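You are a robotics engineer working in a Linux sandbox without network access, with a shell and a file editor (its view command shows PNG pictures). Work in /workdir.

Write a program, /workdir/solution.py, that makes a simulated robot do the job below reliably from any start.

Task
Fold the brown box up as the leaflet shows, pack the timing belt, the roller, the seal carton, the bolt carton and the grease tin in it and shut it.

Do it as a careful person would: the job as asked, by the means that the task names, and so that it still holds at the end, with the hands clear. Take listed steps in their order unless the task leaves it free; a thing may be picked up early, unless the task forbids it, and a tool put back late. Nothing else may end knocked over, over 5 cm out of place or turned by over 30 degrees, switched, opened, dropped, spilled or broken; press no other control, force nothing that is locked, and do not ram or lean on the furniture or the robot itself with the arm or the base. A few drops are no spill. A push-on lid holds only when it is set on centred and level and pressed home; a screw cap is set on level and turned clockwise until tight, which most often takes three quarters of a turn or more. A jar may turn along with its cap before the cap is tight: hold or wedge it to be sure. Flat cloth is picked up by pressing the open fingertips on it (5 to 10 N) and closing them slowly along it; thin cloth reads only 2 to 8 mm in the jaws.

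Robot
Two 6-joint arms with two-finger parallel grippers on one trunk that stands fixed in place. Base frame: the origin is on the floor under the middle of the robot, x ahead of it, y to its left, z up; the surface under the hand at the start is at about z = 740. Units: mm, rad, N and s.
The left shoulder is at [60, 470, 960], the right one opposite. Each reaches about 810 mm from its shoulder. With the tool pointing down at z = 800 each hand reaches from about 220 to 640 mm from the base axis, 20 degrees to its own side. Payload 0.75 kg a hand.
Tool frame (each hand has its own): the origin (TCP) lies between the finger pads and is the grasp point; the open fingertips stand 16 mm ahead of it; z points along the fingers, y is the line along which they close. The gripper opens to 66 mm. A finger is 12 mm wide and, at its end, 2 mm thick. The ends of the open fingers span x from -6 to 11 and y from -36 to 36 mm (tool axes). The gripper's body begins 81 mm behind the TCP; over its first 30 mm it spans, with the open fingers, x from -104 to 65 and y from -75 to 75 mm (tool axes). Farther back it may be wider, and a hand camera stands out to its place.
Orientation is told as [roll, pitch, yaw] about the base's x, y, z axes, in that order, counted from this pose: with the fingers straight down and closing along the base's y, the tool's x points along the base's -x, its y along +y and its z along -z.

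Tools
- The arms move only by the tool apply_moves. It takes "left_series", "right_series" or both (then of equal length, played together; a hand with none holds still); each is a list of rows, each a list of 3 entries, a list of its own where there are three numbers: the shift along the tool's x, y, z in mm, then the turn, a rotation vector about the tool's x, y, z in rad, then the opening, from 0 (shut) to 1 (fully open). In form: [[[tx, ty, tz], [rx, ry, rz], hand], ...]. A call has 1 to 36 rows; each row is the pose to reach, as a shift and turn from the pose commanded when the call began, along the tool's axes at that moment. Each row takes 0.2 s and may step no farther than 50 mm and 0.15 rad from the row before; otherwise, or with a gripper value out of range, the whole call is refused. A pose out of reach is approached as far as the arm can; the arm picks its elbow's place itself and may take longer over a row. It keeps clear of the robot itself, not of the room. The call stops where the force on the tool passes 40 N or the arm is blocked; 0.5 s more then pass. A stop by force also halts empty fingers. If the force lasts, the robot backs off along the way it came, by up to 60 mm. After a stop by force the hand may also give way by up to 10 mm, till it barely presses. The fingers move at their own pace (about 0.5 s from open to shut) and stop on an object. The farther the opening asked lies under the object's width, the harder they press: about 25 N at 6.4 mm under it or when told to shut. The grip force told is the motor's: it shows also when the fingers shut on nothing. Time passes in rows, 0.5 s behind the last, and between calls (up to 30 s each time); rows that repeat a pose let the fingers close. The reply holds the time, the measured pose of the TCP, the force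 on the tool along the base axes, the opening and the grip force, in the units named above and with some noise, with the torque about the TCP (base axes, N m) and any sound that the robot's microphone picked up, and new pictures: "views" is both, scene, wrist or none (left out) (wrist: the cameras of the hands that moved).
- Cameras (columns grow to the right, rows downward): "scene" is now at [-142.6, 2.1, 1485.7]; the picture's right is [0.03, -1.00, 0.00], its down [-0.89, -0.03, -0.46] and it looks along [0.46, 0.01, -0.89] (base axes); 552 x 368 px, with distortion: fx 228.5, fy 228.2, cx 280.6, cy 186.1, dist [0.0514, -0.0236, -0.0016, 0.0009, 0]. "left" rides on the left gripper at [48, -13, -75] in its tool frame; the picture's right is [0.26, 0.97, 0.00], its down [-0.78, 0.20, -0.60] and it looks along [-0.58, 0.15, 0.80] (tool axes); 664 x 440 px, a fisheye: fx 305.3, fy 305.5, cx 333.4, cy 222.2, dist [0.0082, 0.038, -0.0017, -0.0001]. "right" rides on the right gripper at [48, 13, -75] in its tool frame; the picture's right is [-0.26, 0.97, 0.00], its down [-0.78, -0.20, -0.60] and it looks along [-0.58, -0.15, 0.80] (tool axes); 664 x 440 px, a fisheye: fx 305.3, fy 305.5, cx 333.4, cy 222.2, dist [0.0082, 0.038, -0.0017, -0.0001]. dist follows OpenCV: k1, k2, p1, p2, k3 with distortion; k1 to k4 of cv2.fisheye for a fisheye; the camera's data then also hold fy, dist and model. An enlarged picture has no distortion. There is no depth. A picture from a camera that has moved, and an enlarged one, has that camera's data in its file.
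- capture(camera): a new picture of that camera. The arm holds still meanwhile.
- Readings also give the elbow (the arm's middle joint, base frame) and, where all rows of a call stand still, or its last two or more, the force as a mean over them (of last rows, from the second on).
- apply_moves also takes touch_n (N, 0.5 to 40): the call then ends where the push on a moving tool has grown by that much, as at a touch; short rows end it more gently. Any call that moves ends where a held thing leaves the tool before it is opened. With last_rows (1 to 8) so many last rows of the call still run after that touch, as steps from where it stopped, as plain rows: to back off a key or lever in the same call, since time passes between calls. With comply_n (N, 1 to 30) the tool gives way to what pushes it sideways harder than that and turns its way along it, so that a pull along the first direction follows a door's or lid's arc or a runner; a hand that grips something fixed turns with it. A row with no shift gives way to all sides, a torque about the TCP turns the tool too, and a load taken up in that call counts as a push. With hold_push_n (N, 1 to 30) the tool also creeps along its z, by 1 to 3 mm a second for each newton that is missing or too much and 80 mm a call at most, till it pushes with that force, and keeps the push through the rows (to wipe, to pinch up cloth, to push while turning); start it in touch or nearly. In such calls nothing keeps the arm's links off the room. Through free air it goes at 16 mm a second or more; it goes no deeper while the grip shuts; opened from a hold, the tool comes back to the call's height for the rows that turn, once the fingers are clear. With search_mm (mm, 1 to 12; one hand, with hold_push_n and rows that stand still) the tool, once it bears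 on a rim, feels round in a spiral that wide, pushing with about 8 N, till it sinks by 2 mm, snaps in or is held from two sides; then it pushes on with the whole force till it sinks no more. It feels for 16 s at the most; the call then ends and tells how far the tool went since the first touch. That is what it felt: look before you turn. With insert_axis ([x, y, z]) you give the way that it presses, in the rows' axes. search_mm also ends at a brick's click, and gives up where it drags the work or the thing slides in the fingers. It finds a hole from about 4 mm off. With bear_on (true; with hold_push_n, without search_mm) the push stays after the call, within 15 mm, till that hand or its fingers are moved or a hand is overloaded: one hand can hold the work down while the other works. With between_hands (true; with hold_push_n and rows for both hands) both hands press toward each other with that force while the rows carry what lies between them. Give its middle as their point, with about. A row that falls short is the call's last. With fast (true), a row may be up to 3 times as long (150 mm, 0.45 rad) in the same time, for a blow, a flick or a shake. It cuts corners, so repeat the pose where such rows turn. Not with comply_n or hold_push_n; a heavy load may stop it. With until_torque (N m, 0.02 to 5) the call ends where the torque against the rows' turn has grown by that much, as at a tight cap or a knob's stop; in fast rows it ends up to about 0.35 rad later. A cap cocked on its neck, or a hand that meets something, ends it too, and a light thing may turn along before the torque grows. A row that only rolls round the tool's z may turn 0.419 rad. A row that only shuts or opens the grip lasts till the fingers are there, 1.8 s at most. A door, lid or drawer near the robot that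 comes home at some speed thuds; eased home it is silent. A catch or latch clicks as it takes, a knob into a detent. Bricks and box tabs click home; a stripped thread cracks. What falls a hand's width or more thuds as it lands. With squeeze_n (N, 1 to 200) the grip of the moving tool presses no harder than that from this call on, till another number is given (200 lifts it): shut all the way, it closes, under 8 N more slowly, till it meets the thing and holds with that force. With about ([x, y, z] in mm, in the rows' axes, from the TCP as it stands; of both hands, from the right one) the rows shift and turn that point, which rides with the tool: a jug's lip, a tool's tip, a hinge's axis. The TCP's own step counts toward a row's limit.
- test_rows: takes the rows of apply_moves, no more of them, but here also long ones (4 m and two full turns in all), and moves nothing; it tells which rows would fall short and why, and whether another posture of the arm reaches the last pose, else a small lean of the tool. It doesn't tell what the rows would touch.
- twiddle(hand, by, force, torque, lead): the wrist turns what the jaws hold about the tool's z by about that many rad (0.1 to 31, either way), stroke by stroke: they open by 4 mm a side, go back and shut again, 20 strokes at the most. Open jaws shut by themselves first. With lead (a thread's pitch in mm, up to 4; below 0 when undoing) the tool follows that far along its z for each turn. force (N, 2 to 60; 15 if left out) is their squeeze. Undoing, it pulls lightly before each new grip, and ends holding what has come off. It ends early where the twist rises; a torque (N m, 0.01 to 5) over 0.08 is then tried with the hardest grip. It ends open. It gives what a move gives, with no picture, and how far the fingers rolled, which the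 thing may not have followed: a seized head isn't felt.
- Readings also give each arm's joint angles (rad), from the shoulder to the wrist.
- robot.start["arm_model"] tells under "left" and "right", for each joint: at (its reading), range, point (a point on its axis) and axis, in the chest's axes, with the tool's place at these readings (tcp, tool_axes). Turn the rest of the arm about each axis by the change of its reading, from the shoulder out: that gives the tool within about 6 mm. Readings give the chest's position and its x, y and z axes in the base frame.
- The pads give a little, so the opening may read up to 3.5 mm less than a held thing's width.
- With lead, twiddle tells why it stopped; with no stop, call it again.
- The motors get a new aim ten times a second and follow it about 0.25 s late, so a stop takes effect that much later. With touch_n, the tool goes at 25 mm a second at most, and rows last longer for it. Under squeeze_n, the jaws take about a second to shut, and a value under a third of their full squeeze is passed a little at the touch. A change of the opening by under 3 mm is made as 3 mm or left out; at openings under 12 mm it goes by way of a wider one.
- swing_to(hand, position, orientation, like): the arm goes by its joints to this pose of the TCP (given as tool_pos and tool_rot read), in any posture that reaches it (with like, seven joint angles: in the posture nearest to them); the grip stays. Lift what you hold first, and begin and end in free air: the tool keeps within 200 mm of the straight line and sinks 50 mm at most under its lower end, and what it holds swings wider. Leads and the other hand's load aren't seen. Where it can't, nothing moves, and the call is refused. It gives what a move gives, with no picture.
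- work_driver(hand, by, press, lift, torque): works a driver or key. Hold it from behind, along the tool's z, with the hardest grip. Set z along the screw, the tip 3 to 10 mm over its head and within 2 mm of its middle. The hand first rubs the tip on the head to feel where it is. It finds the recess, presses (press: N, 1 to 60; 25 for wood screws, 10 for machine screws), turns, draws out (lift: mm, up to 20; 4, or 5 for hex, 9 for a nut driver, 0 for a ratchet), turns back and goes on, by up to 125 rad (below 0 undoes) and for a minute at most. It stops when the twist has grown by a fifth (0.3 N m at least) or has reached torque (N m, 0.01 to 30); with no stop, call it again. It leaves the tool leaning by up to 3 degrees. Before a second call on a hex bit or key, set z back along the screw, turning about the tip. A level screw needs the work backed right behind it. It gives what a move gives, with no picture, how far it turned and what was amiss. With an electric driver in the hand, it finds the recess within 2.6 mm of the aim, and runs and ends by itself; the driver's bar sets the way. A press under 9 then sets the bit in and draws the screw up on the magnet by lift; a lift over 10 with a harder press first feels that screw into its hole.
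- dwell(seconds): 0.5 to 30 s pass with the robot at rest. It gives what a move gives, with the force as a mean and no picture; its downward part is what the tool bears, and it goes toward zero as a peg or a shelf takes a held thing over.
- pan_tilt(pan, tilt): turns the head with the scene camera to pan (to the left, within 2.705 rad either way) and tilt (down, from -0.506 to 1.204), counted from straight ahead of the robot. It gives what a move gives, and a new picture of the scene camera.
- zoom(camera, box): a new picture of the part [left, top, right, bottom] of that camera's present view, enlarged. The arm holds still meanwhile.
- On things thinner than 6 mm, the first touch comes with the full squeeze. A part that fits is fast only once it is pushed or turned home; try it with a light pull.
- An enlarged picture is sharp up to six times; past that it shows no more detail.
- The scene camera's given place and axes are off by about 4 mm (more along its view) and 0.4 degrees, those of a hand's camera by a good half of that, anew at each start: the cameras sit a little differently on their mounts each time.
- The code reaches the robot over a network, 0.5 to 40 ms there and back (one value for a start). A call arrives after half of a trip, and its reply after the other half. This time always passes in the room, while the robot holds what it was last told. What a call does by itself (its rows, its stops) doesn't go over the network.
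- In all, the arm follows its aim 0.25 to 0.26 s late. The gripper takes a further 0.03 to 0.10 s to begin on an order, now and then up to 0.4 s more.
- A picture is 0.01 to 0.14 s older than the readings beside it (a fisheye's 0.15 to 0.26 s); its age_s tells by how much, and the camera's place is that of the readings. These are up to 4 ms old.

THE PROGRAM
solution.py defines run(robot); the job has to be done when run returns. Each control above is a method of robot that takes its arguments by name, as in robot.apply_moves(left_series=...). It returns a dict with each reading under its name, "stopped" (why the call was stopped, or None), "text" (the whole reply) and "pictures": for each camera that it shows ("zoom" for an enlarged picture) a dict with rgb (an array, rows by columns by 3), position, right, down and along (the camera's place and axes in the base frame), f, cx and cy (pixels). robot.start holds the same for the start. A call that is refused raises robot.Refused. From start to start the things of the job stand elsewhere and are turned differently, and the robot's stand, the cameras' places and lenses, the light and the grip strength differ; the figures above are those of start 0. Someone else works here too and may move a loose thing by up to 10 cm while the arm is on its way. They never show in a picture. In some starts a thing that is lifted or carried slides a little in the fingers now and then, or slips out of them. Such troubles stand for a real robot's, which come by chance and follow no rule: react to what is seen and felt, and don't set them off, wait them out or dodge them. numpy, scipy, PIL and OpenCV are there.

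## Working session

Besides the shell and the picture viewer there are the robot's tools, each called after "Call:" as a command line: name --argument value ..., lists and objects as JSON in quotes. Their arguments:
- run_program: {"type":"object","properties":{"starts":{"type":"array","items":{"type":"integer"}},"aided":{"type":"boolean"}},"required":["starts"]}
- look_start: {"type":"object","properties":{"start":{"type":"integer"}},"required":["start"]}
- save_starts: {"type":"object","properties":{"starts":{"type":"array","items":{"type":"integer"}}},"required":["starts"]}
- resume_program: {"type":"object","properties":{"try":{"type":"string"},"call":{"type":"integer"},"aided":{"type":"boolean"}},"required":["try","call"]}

Start 0 reads:
clock: 0.0
left_tool_pos: [323.8, 141.7, 1001.2]
left_tool_rot: [0.012, 0.009, -0.002]
left_ft_force: [0.2, 0.0, 0.7]
left_ft_torque: [0.01, 0.02, 0.03]
left_grip_width: 66.1
left_grasp_force: 0.1
left_joint angles: [0.894, 0.232, 0.0, 1.464, 0.0, 1.463, 0.892]
left_elbow: [139.0, 371.0, 1238.1]
right_tool_pos: [366.3, -199.7, 974.8]
right_tool_rot: [-0.01, 0.011, 0.002]
right_ft_force: [0.2, -0.6, 0.0]
right_ft_torque: [0.05, -0.01, -0.02]
right_grip_width: 66.1
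right_grasp_force: 0.0
right_joint angles: [0.724, 0.204, 0.0, 1.592, -0.002, 1.361, 0.721]
right_elbow: [149.0, -391.2, 1242.1]
chest position: [0.0, -0.1, 960.0]
chest axes: [[1.0, 0.0, 0.0], [0.0, 1.0, 0.0], [0.0, 0.0, 1.0]]
head pan, tilt: [0.033, 1.089]
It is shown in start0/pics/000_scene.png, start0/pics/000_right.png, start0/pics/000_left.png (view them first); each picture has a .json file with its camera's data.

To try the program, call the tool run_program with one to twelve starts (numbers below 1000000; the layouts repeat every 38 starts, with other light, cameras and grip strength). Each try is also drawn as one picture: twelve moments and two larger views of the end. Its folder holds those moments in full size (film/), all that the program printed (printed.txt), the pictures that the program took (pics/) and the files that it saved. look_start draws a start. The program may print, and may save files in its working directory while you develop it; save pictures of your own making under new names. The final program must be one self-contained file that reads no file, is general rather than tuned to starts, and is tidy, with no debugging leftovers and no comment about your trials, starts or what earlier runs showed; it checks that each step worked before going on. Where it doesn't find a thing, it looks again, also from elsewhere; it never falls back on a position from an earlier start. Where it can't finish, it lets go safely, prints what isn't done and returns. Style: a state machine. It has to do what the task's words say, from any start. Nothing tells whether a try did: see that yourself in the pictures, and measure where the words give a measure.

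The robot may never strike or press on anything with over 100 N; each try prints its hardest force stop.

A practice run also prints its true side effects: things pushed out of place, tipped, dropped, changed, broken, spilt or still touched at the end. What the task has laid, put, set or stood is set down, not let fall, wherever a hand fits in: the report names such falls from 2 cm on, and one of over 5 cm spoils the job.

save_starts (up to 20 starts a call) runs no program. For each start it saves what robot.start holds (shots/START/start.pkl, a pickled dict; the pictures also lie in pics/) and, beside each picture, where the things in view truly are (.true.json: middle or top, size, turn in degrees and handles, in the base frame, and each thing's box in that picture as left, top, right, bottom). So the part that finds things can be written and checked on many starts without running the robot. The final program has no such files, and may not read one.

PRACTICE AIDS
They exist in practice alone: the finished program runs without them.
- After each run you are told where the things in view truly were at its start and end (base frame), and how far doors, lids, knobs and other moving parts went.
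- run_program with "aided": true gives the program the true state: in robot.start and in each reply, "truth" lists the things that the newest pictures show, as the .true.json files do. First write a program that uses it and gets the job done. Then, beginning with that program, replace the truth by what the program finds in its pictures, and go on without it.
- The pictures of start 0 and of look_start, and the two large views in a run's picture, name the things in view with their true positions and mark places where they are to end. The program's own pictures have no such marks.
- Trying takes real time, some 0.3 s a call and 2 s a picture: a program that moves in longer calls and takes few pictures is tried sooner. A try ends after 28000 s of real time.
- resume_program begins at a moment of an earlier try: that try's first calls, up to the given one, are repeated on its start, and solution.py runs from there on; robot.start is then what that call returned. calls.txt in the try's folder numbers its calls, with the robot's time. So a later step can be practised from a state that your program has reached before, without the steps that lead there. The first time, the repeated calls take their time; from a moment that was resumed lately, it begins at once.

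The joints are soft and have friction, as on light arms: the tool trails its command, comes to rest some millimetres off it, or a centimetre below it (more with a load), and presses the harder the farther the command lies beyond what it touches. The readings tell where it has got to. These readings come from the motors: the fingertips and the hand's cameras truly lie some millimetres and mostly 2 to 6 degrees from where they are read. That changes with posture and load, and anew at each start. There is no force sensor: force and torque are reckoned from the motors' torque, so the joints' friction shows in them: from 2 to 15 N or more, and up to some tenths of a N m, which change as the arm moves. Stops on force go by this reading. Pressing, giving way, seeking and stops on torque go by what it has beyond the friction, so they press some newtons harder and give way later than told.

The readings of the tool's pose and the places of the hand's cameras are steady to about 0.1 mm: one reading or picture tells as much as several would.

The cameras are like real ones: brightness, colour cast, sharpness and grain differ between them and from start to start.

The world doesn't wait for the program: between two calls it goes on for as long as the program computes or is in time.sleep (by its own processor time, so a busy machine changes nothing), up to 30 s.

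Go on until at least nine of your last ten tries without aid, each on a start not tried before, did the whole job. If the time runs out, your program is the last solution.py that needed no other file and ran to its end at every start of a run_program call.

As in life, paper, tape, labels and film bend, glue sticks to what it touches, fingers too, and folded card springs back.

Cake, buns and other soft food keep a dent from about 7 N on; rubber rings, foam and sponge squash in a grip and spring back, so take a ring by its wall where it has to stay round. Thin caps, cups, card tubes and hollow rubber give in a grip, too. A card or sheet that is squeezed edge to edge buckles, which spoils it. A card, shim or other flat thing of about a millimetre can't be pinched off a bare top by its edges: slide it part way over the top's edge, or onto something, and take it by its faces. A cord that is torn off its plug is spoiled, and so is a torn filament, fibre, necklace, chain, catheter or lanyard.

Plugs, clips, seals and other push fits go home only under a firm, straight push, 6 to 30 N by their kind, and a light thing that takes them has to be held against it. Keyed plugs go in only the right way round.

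```bash
cd /workdir && ls -laR . | head -50 && cat start0/pics/*.json; nproc; free -g; python3 -V
```

```text
.:
total 16
drwxr-xr-x  4 agent agent 4096 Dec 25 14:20 .
drwxr-xr-x 22 root  root  4096 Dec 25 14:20 ..
drwxr-xr-x  2 agent agent 4096 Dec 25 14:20 pics
drwxr-xr-x  3 agent agent 4096 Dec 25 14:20 start0

./pics:
total 8
drwxr-xr-x 2 agent agent 4096 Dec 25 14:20 .
drwxr-xr-x 4 agent agent 4096 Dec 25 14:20 ..

./start0:
total 12
drwxr-xr-x 3 agent agent 4096 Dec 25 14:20 .
drwxr-xr-x 4 agent agent 4096 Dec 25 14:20 ..
drwxr-xr-x 2 agent agent 4096 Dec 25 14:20 pics

./start0/pics:
total 1024
drwxr-xr-x 2 agent agent   4096 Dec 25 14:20 .
drwxr-xr-x 3 agent agent   4096 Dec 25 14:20 ..
-rw-r--r-- 1 agent agent    270 Jan  1  1970 000_left.json
-rw-r--r-- 1 agent agent 345205 Jan  1  1970 000_left.png
-rw-r--r-- 1 agent agent    273 Jan  1  1970 000_right.json
-rw-r--r-- 1 agent agent 365870 Jan  1  1970 000_right.png
-rw-r--r-- 1 agent agent    273 Jan  1  1970 000_scene.json
-rw-r--r-- 1 agent agent 309403 Jan  1  1970 000_scene.png
{"position": [276.6, 128.3, 1076.7], "right": [-0.2536, 0.9672, 0.0161], "down": [0.7822, 0.1953, 0.5916], "along": [0.569, 0.1626, -0.806], "f": 305.3, "cx": 333.4, "cy": 222.2, "fy": 305.5, "dist": [0.0082, 0.038, -0.0017, -0.0001], "model": "fisheye", "age_s": 0.219}{"position": [318.5, -186.4, 1049.1], "right": [0.2535, 0.9673, -0.0122], "down": [0.783, -0.1977, 0.5898], "along": [0.5681, -0.159, -0.8075], "f": 305.3, "cx": 333.4, "cy": 222.2, "fy": 305.5, "dist": [0.0082, 0.038, -0.0017, -0.0001], "model": "fisheye", "age_s": 0.213}{"position": [-142.6, 2.1, 1485.7], "right": [0.0324, -0.9995, 0.0], "down": [-0.8859, -0.0287, -0.4631], "along": [0.4628, 0.015, -0.8863], "f": 228.5, "cx": 280.6, "cy": 186.1, "fy": 228.2, "dist":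 [0.0514, -0.0236, -0.0016, 0.0009, 0], "model": "radial", "age_s": 0.012}2
               total        used        free      shared  buff/cache   available
Mem:               3           0           3           0           0           3
Swap:              0           0           0
Python 3.13.15
```

View /workdir/start0/pics/000_scene.png

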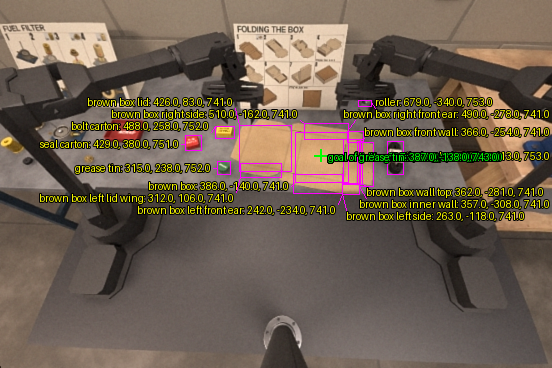

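View /workdir/start0/pics/000_left.png

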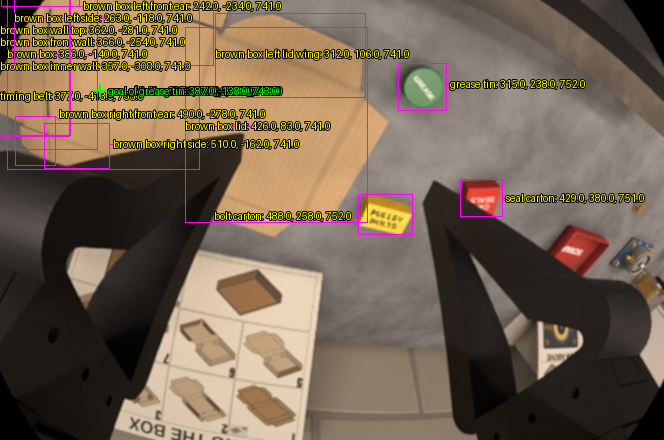

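View /workdir/start0/pics/000_right.png

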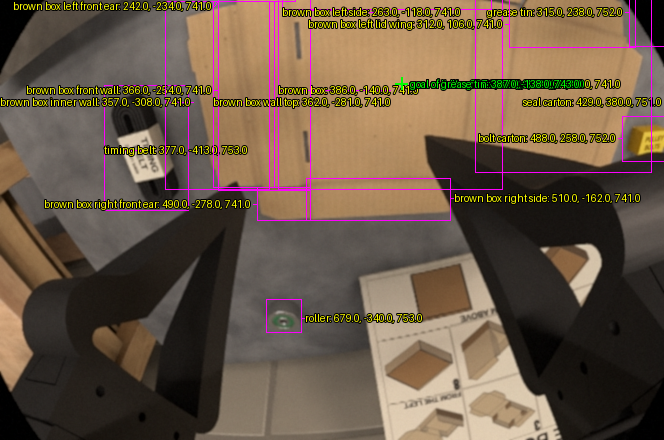

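Call:
save_starts --starts '[0,1,2,3,4,5,6,7,8,9,10,11,12,13,14,15,16,17,18,19]'

```text
shots/0: start.pkl, pics/000_scene.true.json, pics/000_right.true.json, pics/000_left.true.json
shots/1: start.pkl, pics/000_scene.true.json, pics/000_right.true.json, pics/000_left.true.json
shots/2: start.pkl, pics/000_scene.true.json, pics/000_right.true.json, pics/000_left.true.json
shots/3: start.pkl, pics/000_scene.true.json, pics/000_right.true.json, pics/000_left.true.json
shots/4: start.pkl, pics/000_scene.true.json, pics/000_right.true.json, pics/000_left.true.json
shots/5: start.pkl, pics/000_scene.true.json, pics/000_right.true.json, pics/000_left.true.json
shots/6: start.pkl, pics/000_scene.true.json, pics/000_right.true.json, pics/000_left.true.json
shots/7: start.pkl, pics/000_scene.true.json, pics/000_right.true.json, pics/000_left.true.json
shots/8: start.pkl, pics/000_scene.true.json, pics/000_right.true.json, pics/000_left.true.json
shots/9: start.pkl, pics/000_scene.true.json, pics/000_right.true.json, pics/000_left.true.json
shots/10: start.pkl, pics/000_scene.true.json, pics/000_right.true.json, pics/000_left.true.json
shots/11: start.pkl, pics/000_scene.true.json, pics/000_right.true.json, pics/000_left.true.json
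shots/12: start.pkl, pics/000_scene.true.json, pics/000_right.true.json, pics/000_left.true.json
shots/13: start.pkl, pics/000_scene.true.json, pics/000_right.true.json, pics/000_left.true.json
shots/14: start.pkl, pics/000_scene.true.json, pics/000_right.true.json, pics/000_left.true.json
shots/15: start.pkl, pics/000_scene.true.json, pics/000_right.true.json, pics/000_left.true.json
shots/16: start.pkl, pics/000_scene.true.json, pics/000_right.true.json, pics/000_left.true.json
shots/17: start.pkl, pics/000_scene.true.json, pics/000_right.true.json, pics/000_left.true.json
shots/18: start.pkl, pics/000_scene.true.json, pics/000_right.true.json, pics/000_left.true.json
shots/19: start.pkl, pics/000_scene.true.json, pics/000_right.true.json, pics/000_left.true.json
```

```bash
cd /workdir && cat > solution.py <<'EOF'
def run(robot):
    s = robot.start
    print(list(s.keys()))
    for k,v in s.items():
        if k not in ('pictures',): print(k, v)
    r = robot.zoom(camera='scene', box=[225,15,360,115])
    print(r['text'])
    print({k:v for k,v in r['pictures']['zoom'].items() if k!='rgb'}, r['pictures']['zoom']['rgb'].shape)
    r = robot.zoom(camera='scene', box=[230,20,295,70])
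    r = robot.zoom(camera='scene', box=[285,20,350,70])
    r = robot.zoom(camera='scene', box=[230,60,295,110])
    r = robot.zoom(camera='scene', box=[285,60,350,110])
    r = robot.zoom(camera='scene', box=[170,90,420,220])
    r = robot.zoom(camera='left', box=[60,230,340,440])
    r = robot.zoom(camera='right', box=[340,230,620,440])
    r = robot.zoom(camera='right', box=[140,0,500,240])
EOF
```

```text
(no output)
```

Call:
run_program --starts '[0]' --aided true

```text
start 0: the program ran to its end; ended at 0 s after 9 calls; force stops 0; side effects: none; picture: runs/002_start0/film.png
truly, at the start (base frame, mm): brown box middle [386.0, -140.0, 741.0], turned -10.0 degrees; timing belt middle [377.0, -413.0, 753.0], turned -6.0 degrees; brown box inside top [387.0, -138.0, 743.0], turned -10.0 degrees; roller middle [679.0, -340.0, 753.0], turned 98.0 degrees; seal carton middle [429.0, 380.0, 751.0], turned -71.0 degrees; bolt carton middle [488.0, 258.0, 752.0], turned 88.0 degrees; grease tin middle [315.0, 238.0, 752.0], turned 60.0 degrees; brown box front wall middle [366.0, -254.0, 741.0], turned to -0.0 degrees (shut 90.0, open 0.0); brown box wall top middle [362.0, -281.0, 741.0], turned to -0.0 degrees (shut 90.0, open 0.0); brown box inner wall middle [357.0, -308.0, 741.0], turned to 0.0 degrees (shut 90.0, open 0.0); brown box left lid wing middle [312.0, 106.0, 741.0], turned to 0.0 degrees (shut 90.0, open 0.0); brown box left front ear middle [242.0, -234.0, 741.0], turned to -0.0 degrees (shut 90.0, open 0.0); brown box left side middle [263.0, -118.0, 741.0], turned to 0.0 degrees (shut 90.0, open 0.0); brown box right front ear middle [490.0, -278.0, 741.0], turned to -0.0 degrees (shut 90.0, open 0.0); brown box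 right side middle [510.0, -162.0, 741.0], turned to 0.0 degrees (shut 90.0, open 0.0); brown box lid middle [426.0, 83.0, 741.0], turned to 0.0 degrees (shut 90.0, open 0.0)
truly, at the end (base frame, mm): brown box middle [386.0, -140.0, 741.0], turned -10.0 degrees; timing belt middle [377.0, -413.0, 753.0], turned -6.0 degrees; brown box inside top [387.0, -138.0, 743.0], turned -10.0 degrees; roller middle [679.0, -340.0, 753.0], turned 98.0 degrees; seal carton middle [429.0, 380.0, 751.0], turned -71.0 degrees; bolt carton middle [488.0, 258.0, 752.0], turned 88.0 degrees; grease tin middle [315.0, 238.0, 752.0], turned 60.0 degrees; brown box front wall middle [366.0, -254.0, 741.0], turned to -0.0 degrees (shut 90.0, open 0.0); brown box wall top middle [362.0, -281.0, 741.0], turned to -0.0 degrees (shut 90.0, open 0.0); brown box inner wall middle [357.0, -308.0, 741.0], turned to 0.0 degrees (shut 90.0, open 0.0); brown box left lid wing middle [312.0, 106.0, 741.0], turned to 0.0 degrees (shut 90.0, open 0.0); brown box left front ear middle [242.0, -234.0, 741.0], turned to -0.0 degrees (shut 90.0, open 0.0); brown box left side middle [263.0, -118.0, 741.0], turned to 0.0 degrees (shut 90.0, open 0.0); brown box right front ear middle [490.0, -278.0, 741.0], turned to -0.0 degrees (shut 90.0, open 0.0); brown box right side middle [510.0, -162.0, 741.0], turned to 0.0 degrees (shut 90.0, open 0.0); brown box lid middle [426.0, 83.0, 741.0], turned to 0.0 degrees (shut 90.0, open 0.0)
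truly, parts that move: brown box front wall turns from 90 (shut) to 0 (open) degrees: -0 at the start, -0 to -0 on the way, -0 at the end; brown box wall top turns from 90 (shut) to 0 (open) degrees: -0 at the start, -0 to -0 on the way, -0 at the end; brown box inner wall turns from 90 (shut) to 0 (open) degrees: 0 at the start, 0 to 0 on the way, 0 at the end; brown box left lid wing turns from 90 (shut) to 0 (open) degrees: 0 at the start, 0 to 0 on the way, 0 at the end; brown box left front ear turns from 90 (shut) to 0 (open) degrees: -0 at the start, -0 to -0 on the way, -0 at the end; brown box left side turns from 90 (shut) to 0 (open) degrees: 0 at the start, 0 to 0 on the way, 0 at the end; brown box right front ear turns from 90 (shut) to 0 (open) degrees: -0 at the start, -0 to -0 on the way, -0 at the end; brown box right side turns from 90 (shut) to 0 (open) degrees: 0 at the start, 0 to 0 on the way, 0 at the end
rns', 'axis': [0.17, 0.98, 0.0], 'pivot': [286.0, -123.0, 741.0], 'now': 0.0, 'shut_open': [90.0, 0.0]}, {'name': 'brown box right front ear', 'centre': [490.0, -278.0, 741.0], 'handles': [[481.0, -299.0, 741.0]], 'moves': 'turns', 'axis': [-0.98, 0.17, 0.0], 'pivot': [495.0, -249.0, 741.0], 'now': -0.0, 'shut_open': [90.0, 0.0]}, {'name': 'brown box right side', 'centre': [510.0, -162.0, 741.0], 'moves': 'turns', 'axis': [-0.17, -0.98, 0.0], 'pivot': [486.0, -158.0, 741.0], 'now': 0.0, 'shut_open': [90.0, 0.0]}, {'name': 'brown box lid', 'centre': [426.0, 83.0, 741.0], 'moves': 'turns', 'axis': [0.98, -0.17, 0.0], 'pivot': [411.0, -3.0, 741.0], 'now': 0.0, 'shut_open': [90.0, 0.0]}]
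arm_model {'left': {'at': [0.89431, 0.23143, 0.0, 1.46398, -0.00017, 1.46259, 0.89117], 'range': [[-3.05433, 3.05433], [-1.81514, 1.22173], [0.0, 0.0], [0.03491, 3.10669], [-3.05433, 3.05433], [-1.8326, 2.19911], [-3.05433, 3.05433]], 'point': [[60.0, 470.0, -48.0], [60.0, 470.0, 0.0], [60.0, 470.0, 0.0], [139.4, 371.1, 278.3], [263.6, 216.4, 253.5], [325.7, 139.0, 241.1], [324.7, 140.4, 136.3]], 'axis': [[0.0, 0.0, -1.0], [0.7798, 0.626, 0.0], [0.0, 0.0, 0.0], [0.7798, 0.626, 0.0], [-0.6211, 0.7738, 0.1243], [0.7798, 0.626, 0.0003], [0.0101, -0.0129, 0.9999]], 'slides': [False, False, False, False, False, False, False], 'tcp': [323.8, 141.6, 41.3], 'tool_axes': [[-1.0, 0.0024, 0.0093], [0.0025, 0.9999, 0.0129], [-0.0093, 0.0129, -0.9999]]}, 'right': {'at': [0.72344, 0.2042, 0.0, 1.59226, -0.00087, 1.36048, 0.7203], 'range': [[-3.05433, 3.05433], [-1.81514, 1.22173], [0.0, 0.0], [0.03491, 3.10669], [-3.05433, 3.05433], [-1.8326, 2.19911], [-3.05433, 3.05433]], 'point': [[60.0, -470.0, -48.1], [60.0, -470.0, 0.0], [60.0, -470.0, 0.0], [149.3, -391.1, 281.7], [295.4, -262.1, 236.9], [368.4, -197.6, 214.6], [367.3, -198.7, 109.8]], 'axis': [[0.0, 0.0, 1.0], [-0.662, 0.7495, 0.0], [0.0, 0.0, 0.0], [-0.662, 0.7495, 0.0], [0.7305, 0.6452, -0.2238], [-0.6622, 0.7493, -0.0009], [-0.0109, -0.0109, -0.9999]], 'slides': [False, False, False, False, False, False, False], 'tcp': [366.3, -199.7, 14.8], 'tool_axes': [[-0.9999, -0.0026, 0.0101], [-0.0027, 0.9999, -0.0108], [-0.0101, -0.0109, -0.9999]]}}
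3.84 times; it has an f, cx and cy of its own
{'position': array([-142.6,    2.1, 1485.7]), 'right': array([ 0.0324, -0.9995,  0.    ]), 'down': array([-0.8859, -0.0287, -0.4631]), 'along': array([ 0.4628,  0.015 , -0.8863]), 'f': 877.3, 'cx': 231.2, 'cy': 642.2, 'age_s': 0.042} (372, 552, 3)
```

```bash
cd /workdir && ls -R runs | head -50; cat runs/002_start0/printed.txt | head -c 9000; cat shots/0/pics/000_scene.true.json
```

```text
runs:
002_start0

runs/002_start0:
calls.txt
film
film.png
pics
printed.txt
solution.py

runs/002_start0/film:
00_0s.png
01_0s.png
02_0s.png
03_0s.png
04_0s.png
05_0s.png
06_0s.png
07_0s.png
08_0s.png
09_0s.png
10_0s.png
11_0s.png

runs/002_start0/pics:
000_left.json
000_left.png
000_right.json
000_right.png
000_scene.json
000_scene.png
001_zoom.json
001_zoom.png
002_zoom.json
002_zoom.png
003_zoom.json
003_zoom.png
004_zoom.json
004_zoom.png
005_zoom.json
005_zoom.png
006_zoom.json
006_zoom.png
007_zoom.json
007_zoom.png
008_zoom.json
008_zoom.png
009_zoom.json
009_zoom.png
['stopped', 'text', 'clock', 'left_tool_pos', 'left_tool_rot', 'left_ft_force', 'left_ft_torque', 'left_grip_width', 'left_grasp_force', 'left_joint angles', 'left_elbow', 'right_tool_pos', 'right_tool_rot', 'right_ft_force', 'right_ft_torque', 'right_grip_width', 'right_grasp_force', 'right_joint angles', 'right_elbow', 'chest position', 'chest axes', 'head pan, tilt', 'truth', 'pictures', 'arm_model']
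stopped None
text clock: 0.0
left_tool_pos: [323.8, 141.7, 1001.2]
left_tool_rot: [0.012, 0.009, -0.002]
left_ft_force: [0.2, 0.0, 0.7]
left_ft_torque: [0.01, 0.02, 0.03]
left_grip_width: 66.1
left_grasp_force: 0.1
left_joint angles: [0.894, 0.232, 0.0, 1.464, 0.0, 1.463, 0.892]
left_elbow: [139.0, 371.0, 1238.1]
right_tool_pos: [366.3, -199.7, 974.8]
right_tool_rot: [-0.01, 0.011, 0.002]
right_ft_force: [0.2, -0.6, 0.0]
right_ft_torque: [0.05, -0.01, -0.02]
right_grip_width: 66.1
right_grasp_force: 0.0
right_joint angles: [0.724, 0.204, 0.0, 1.592, -0.002, 1.361, 0.721]
right_elbow: [149.0, -391.2, 1242.1]
chest position: [0.0, -0.1, 960.0]
chest axes: [[1.0, 0.0, 0.0], [0.0, 1.0, 0.0], [0.0, 0.0, 1.0]]
head pan, tilt: [0.033, 1.089]
clock 0.0
left_tool_pos [323.8, 141.7, 1001.2]
left_tool_rot [0.012, 0.009, -0.002]
left_ft_force [0.2, 0.0, 0.7]
left_ft_torque [0.01, 0.02, 0.03]
left_grip_width 66.1
left_grasp_force 0.1
left_joint angles [0.894, 0.232, 0.0, 1.464, 0.0, 1.463, 0.892]
left_elbow [139.0, 371.0, 1238.1]
right_tool_pos [366.3, -199.7, 974.8]
right_tool_rot [-0.01, 0.011, 0.002]
right_ft_force [0.2, -0.6, 0.0]
right_ft_torque [0.05, -0.01, -0.02]
right_grip_width 66.1
right_grasp_force 0.0
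right_joint angles [0.724, 0.204, 0.0, 1.592, -0.002, 1.361, 0.721]
right_elbow [149.0, -391.2, 1242.1]
chest position [0.0, -0.1, 960.0]
chest axes [[1.0, 0.0, 0.0], [0.0, 1.0, 0.0], [0.0, 0.0, 1.0]]
head pan, tilt [0.033, 1.089]
truth [{'name': 'brown box', 'centre': [386.0, -140.0, 741.0], 'size': [203.0, 183.0, 3.0], 'yaw': -10.0, 'tilt': 0, 'foot_top_z': [740.0, 743.0]}, {'name': 'timing belt', 'centre': [377.0, -413.0, 753.0], 'size': [137.0, 43.0, 26.0], 'yaw': -6.0, 'tilt': 0, 'foot_top_z': [740.0, 766.0]}, {'name': 'brown box inside', 'top': [387.0, -138.0, 743.0], 'size': [176.0, 146.0], 'yaw': -10.0}, {'name': 'roller', 'centre': [679.0, -340.0, 753.0], 'size': [50.0, 50.0, 27.0], 'yaw': 98.0, 'tilt': 0, 'foot_top_z': [740.0, 767.0]}, {'name': 'seal carton', 'centre': [429.0, 380.0, 751.0], 'size': [50.0, 50.0, 22.0], 'yaw': -71.0, 'tilt': 0, 'foot_top_z': [740.0, 762.0]}, {'name': 'bolt carton', 'centre': [488.0, 258.0, 752.0], 'size': [62.0, 36.0, 24.0], 'yaw': 88.0, 'tilt': 0, 'foot_top_z': [740.0, 764.0]}, {'name': 'grease tin', 'centre': [315.0, 238.0, 752.0], 'size': [44.0, 44.0, 24.0], 'yaw': 60.0, 'tilt': 0, 'foot_top_z': [740.0, 764.0]}, {'name': 'brown box front wall', 'centre': [366.0, -254.0, 741.0], 'moves': 'turns', 'axis': [-0.98, 0.17, 0.0], 'pivot': [370.0, -230.0, 741.0], 'now': -0.0, 'shut_open': [90.0, 0.0]}, {'name': 'brown box wall top', 'centre': [362.0, -281.0, 741.0], 'moves': 'turns', 'axis': [-0.98, 0.17, 0.0], 'pivot': [362.0, -278.0, 741.0], 'now': -0.0, 'shut_open': [90.0, 0.0]}, {'name': 'brown box inner wall', 'centre': [357.0, -308.0, 741.0], 'handles': [[354.0, -323.0, 741.0]], 'moves': 'turns', 'axis': [-0.98, 0.17, 0.0], 'pivot': [361.0, -284.0, 741.0], 'now': 0.0, 'shut_open': [90.0, 0.0]}, {'name': 'brown box left lid wing',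 'centre': [312.0, 106.0, 741.0], 'handles': [[301.0, 119.0, 741.0]], 'moves': 'turns', 'axis': [0.17, 0.98, 0.0], 'pivot': [330.0, 100.0, 741.0], 'now': 0.0, 'shut_open': [90.0, 0.0]}, {'name': 'brown box left front ear', 'centre': [242.0, -234.0, 741.0], 'handles': [[248.0, -258.0, 741.0]], 'moves': 'turns', 'axis': [-0.98, 0.17, 0.0], 'pivot': [247.0, -205.0, 741.0], 'now': -0.0, 'shut_open': [90.0, 0.0]}, {'name': 'brown box left side', 'centre': [263.0, -118.0, 741.0], 'moves': 'turns', 'axis': [0.17, 0.98, 0.0], 'pivot': [286.0, -123.0, 741.0], 'now': 0.0, 'shut_open': [90.0, 0.0]}, {'name': 'brown box right front ear', 'centre': [490.0, -278.0, 741.0], 'handles': [[481.0, -299.0, 741.0]], 'moves': 'turns', 'axis': [-0.98, 0.17, 0.0], 'pivot': [495.0, -249.0, 741.0], 'now': -0.0, 'shut_open': [90.0, 0.0]}, {'name': 'brown box right side', 'centre': [510.0, -162.0, 741.0], 'moves': 'turns', 'axis': [-0.17, -0.98, 0.0], 'pivot': [486.0, -158.0, 741.0], 'now': 0.0, 'shut_open': [90.0, 0.0]}, {'name': 'brown box lid', 'centre': [426.0, 83.0, 741.0], 'moves': 'turns', 'axis': [0.98, -0.17, 0.0], 'pivot': [411.0, -3.0, 741.0], 'now': 0.0, 'shut_open': [90.0, 0.0]}]
arm_model {'left': {'at': [0.89431, 0.23143, 0.0, 1.46398, -0.00017, 1.46259, 0.89117], 'range': [[-3.05433, 3.05433], [-1.81514, 1.22173], [0.0, 0.0], [0.03491, 3.10669], [-3.05433, 3.05433], [-1.8326, 2.19911], [-3.05433, 3.05433]], 'point': [[60.0, 470.0, -48.0], [60.0, 470.0, 0.0], [60.0, 470.0, 0.0], [139.4, 371.1, 278.3], [263.6, 216.4, 253.5], [325.7, 139.0, 241.1], [324.7, 140.4, 136.3]], 'axis': [[0.0, 0.0, -1.0], [0.7798, 0.626, 0.0], [0.0, 0.0, 0.0], [0.7798, 0.626, 0.0], [-0.6211, 0.7738, 0.1243], [0.7798, 0.626, 0.0003], [0.0101, -0.0129, 0.9999]], 'slides': [False, False, False, False, False, False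, False], 'tcp': [323.8, 141.6, 41.3], 'tool_axes': [[-1.0, 0.0024, 0.0093], [0.0025, 0.9999, 0.0129], [-0.0093, 0.0129, -0.9999]]}, 'right': {'at': [0.72344, 0.2042, 0.0, 1.59226, -0.00087, 1.36048, 0.7203], 'range': [[-3.05433, 3.05433], [-1.81514, 1.22173], [0.0, 0.0], [0.03491, 3.10669], [-3.05433, 3.05433], [-1.8326, 2.19911], [-3.05433, 3.05433]], 'point': [[60.0, -470.0, -48.1], [60.0, -470.0, 0.0], [60.0, -470.0, 0.0], [149.3, -391.1, 281.7], [295.4, -262.1, 236.9], [368.4, -197.6, 214.6], [367.3, -198.7, 109.8]], 'axis': [[0.0, 0.0, 1.0], [-0.662, 0.7495, 0.0], [0.0, 0.0, 0.0], [-0.662, 0.7495, 0.0], [0.7305, 0.6452, -0.2238], [-0.6622, 0.7493, -0.0009], [-0.0109, -0.0109, -0.9999]], 'slides': [False, False, False, False, False, False, False], 'tcp': [366.3, -199.7, 14.8], 'tool_axes': [[-0.9999, -0.0026, 0.0101], [-0.0027, 0.9999, -0.0108], [-0.0101, -0.0109, -0.9999]]}}
3.84 times; it has an f, cx and cy of its own
{'position': array([-142.6,    2.1, 1485.7]), 'right': array([ 0.0324, -0.9995,  0.    ]), 'down': array([-0.8859, -0.0287, -0.4631]), 'along': array([ 0.4628,  0.015 , -0.8863]), 'f': 877.3, 'cx': 231.2, 'cy': 642.2, 'age_s': 0.042} (372, 552, 3)
{"time_s": 0.0, "things": [{"name": "brown box", "centre": [386.0, -140.0, 741.0], "size": [203.0, 183.0, 3.0], "yaw": -10.0, "tilt": 0, "foot_top_z": [740.0, 743.0], "box": [295, 132, 348, 182]}, {"name": "timing belt", "centre": [377.0, -413.0, 753.0], "size": [137.0, 43.0, 26.0], "yaw": -6.0, "tilt": 0, "foot_top_z": [740.0, 766.0], "box": [387, 141, 403, 174]}, {"name": "brown box inside", "top": [387.0, -138.0, 743.0], "size": [176.0, 146.0], "yaw": -10.0}, {"name": "roller", "centre": [679.0, -340.0, 753.0], "size": [50.0, 50.0, 27.0], "yaw": 98.0, "tilt": 0, "foot_top_z": [740.0, 767.0], "box": [358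, 100, 371, 106]}, {"name": "seal carton", "centre": [429.0, 380.0, 751.0], "size": [50.0, 50.0, 22.0], "yaw": -71.0, "tilt": 0, "foot_top_z": [740.0, 762.0], "box": [185, 135, 201, 150]}, {"name": "bolt carton", "centre": [488.0, 258.0, 752.0], "size": [62.0, 36.0, 24.0], "yaw": 88.0, "tilt": 0, "foot_top_z": [740.0, 764.0], "box": [215, 126, 234, 138]}, {"name": "grease tin", "centre": [315.0, 238.0, 752.0], "size": [44.0, 44.0, 24.0], "yaw": 60.0, "tilt": 0, "foot_top_z": [740.0, 764.0], "box": [217, 161, 230, 174]}, {"name": "brown box front wall", "centre": [366.0, -254.0, 741.0], "moves": "turns", "axis": [-0.98, 0.17, 0.0], "pivot": [370.0, -230.0, 741.0], "now": -0.0, "shut_open": [90.0, 0.0], "box": [343, 139, 360, 184]}, {"name": "brown box wall top", "centre": [362.0, -281.0, 741.0], "moves": "turns", "axis": [-0.98, 0.17, 0.0], "pivot": [362.0, -278.0, 741.0], "now": -0.0, "shut_open": [90.0, 0.0], "box": [357, 141, 362, 184]}, {"name": "brown box inner wall", "centre": [357.0, -308.0, 741.0], "handles": [[354.0, -323.0, 741.0]], "moves": "turns", "axis": [-0.98, 0.17, 0.0], "pivot": [361.0, -284.0, 741.0], "now": 0.0, "shut_open": [90.0, 0.0], "box": [359, 142, 373, 186]}, {"name": "brown box left lid wing", "centre": [312.0, 106.0, 741.0], "handles": [[301.0, 119.0, 741.0]], "moves": "turns", "axis": [0.17, 0.98, 0.0], "pivot": [330.0, 100.0, 741.0], "now": 0.0, "shut_open": [90.0, 0.0], "box": [240, 163, 281, 177]}, {"name": "brown box left front ear", "centre": [242.0, -234.0, 741.0], "handles": [[248.0, -258.0, 741.0]], "moves": "turns", "axis": [-0.98, 0.17, 0.0], "pivot": [247.0, -205.0, 741.0], "now": -0.0, "shut_open": [90.0, 0.0], "box": [342, 183, 359, 194]}, {"name": "brown box left side", "centre": [263.0, -118.0, 741.0], "moves": "turns", "axis":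 [0.17, 0.98, 0.0], "pivot": [286.0, -123.0, 741.0], "now": 0.0, "shut_open": [90.0, 0.0], "box": [293, 174, 342, 193]}, {"name": "brown box right front ear", "centre": [490.0, -278.0, 741.0], "handles": [[481.0, -299.0, 741.0]], "moves": "turns", "axis": [-0.98, 0.17, 0.0], "pivot": [495.0, -249.0, 741.0], "now": -0.0, "shut_open": [90.0, 0.0], "box": [347, 131, 363, 142]}, {"name": "brown box right side", "centre": [510.0, -162.0, 741.0], "moves": "turns", "axis": [-0.17, -0.98, 0.0], "pivot": [486.0, -158.0, 741.0], "now": 0.0, "shut_open": [90.0, 0.0], "box": [304, 123, 348, 139]}, {"name": "brown box lid", "centre": [426.0, 83.0, 741.0], "moves": "turns", "axis": [0.98, -0.17, 0.0], "pivot": [411.0, -3.0, 741.0], "now": 0.0, "shut_open": [90.0, 0.0], "box": [239, 125, 291, 171]}]}
```

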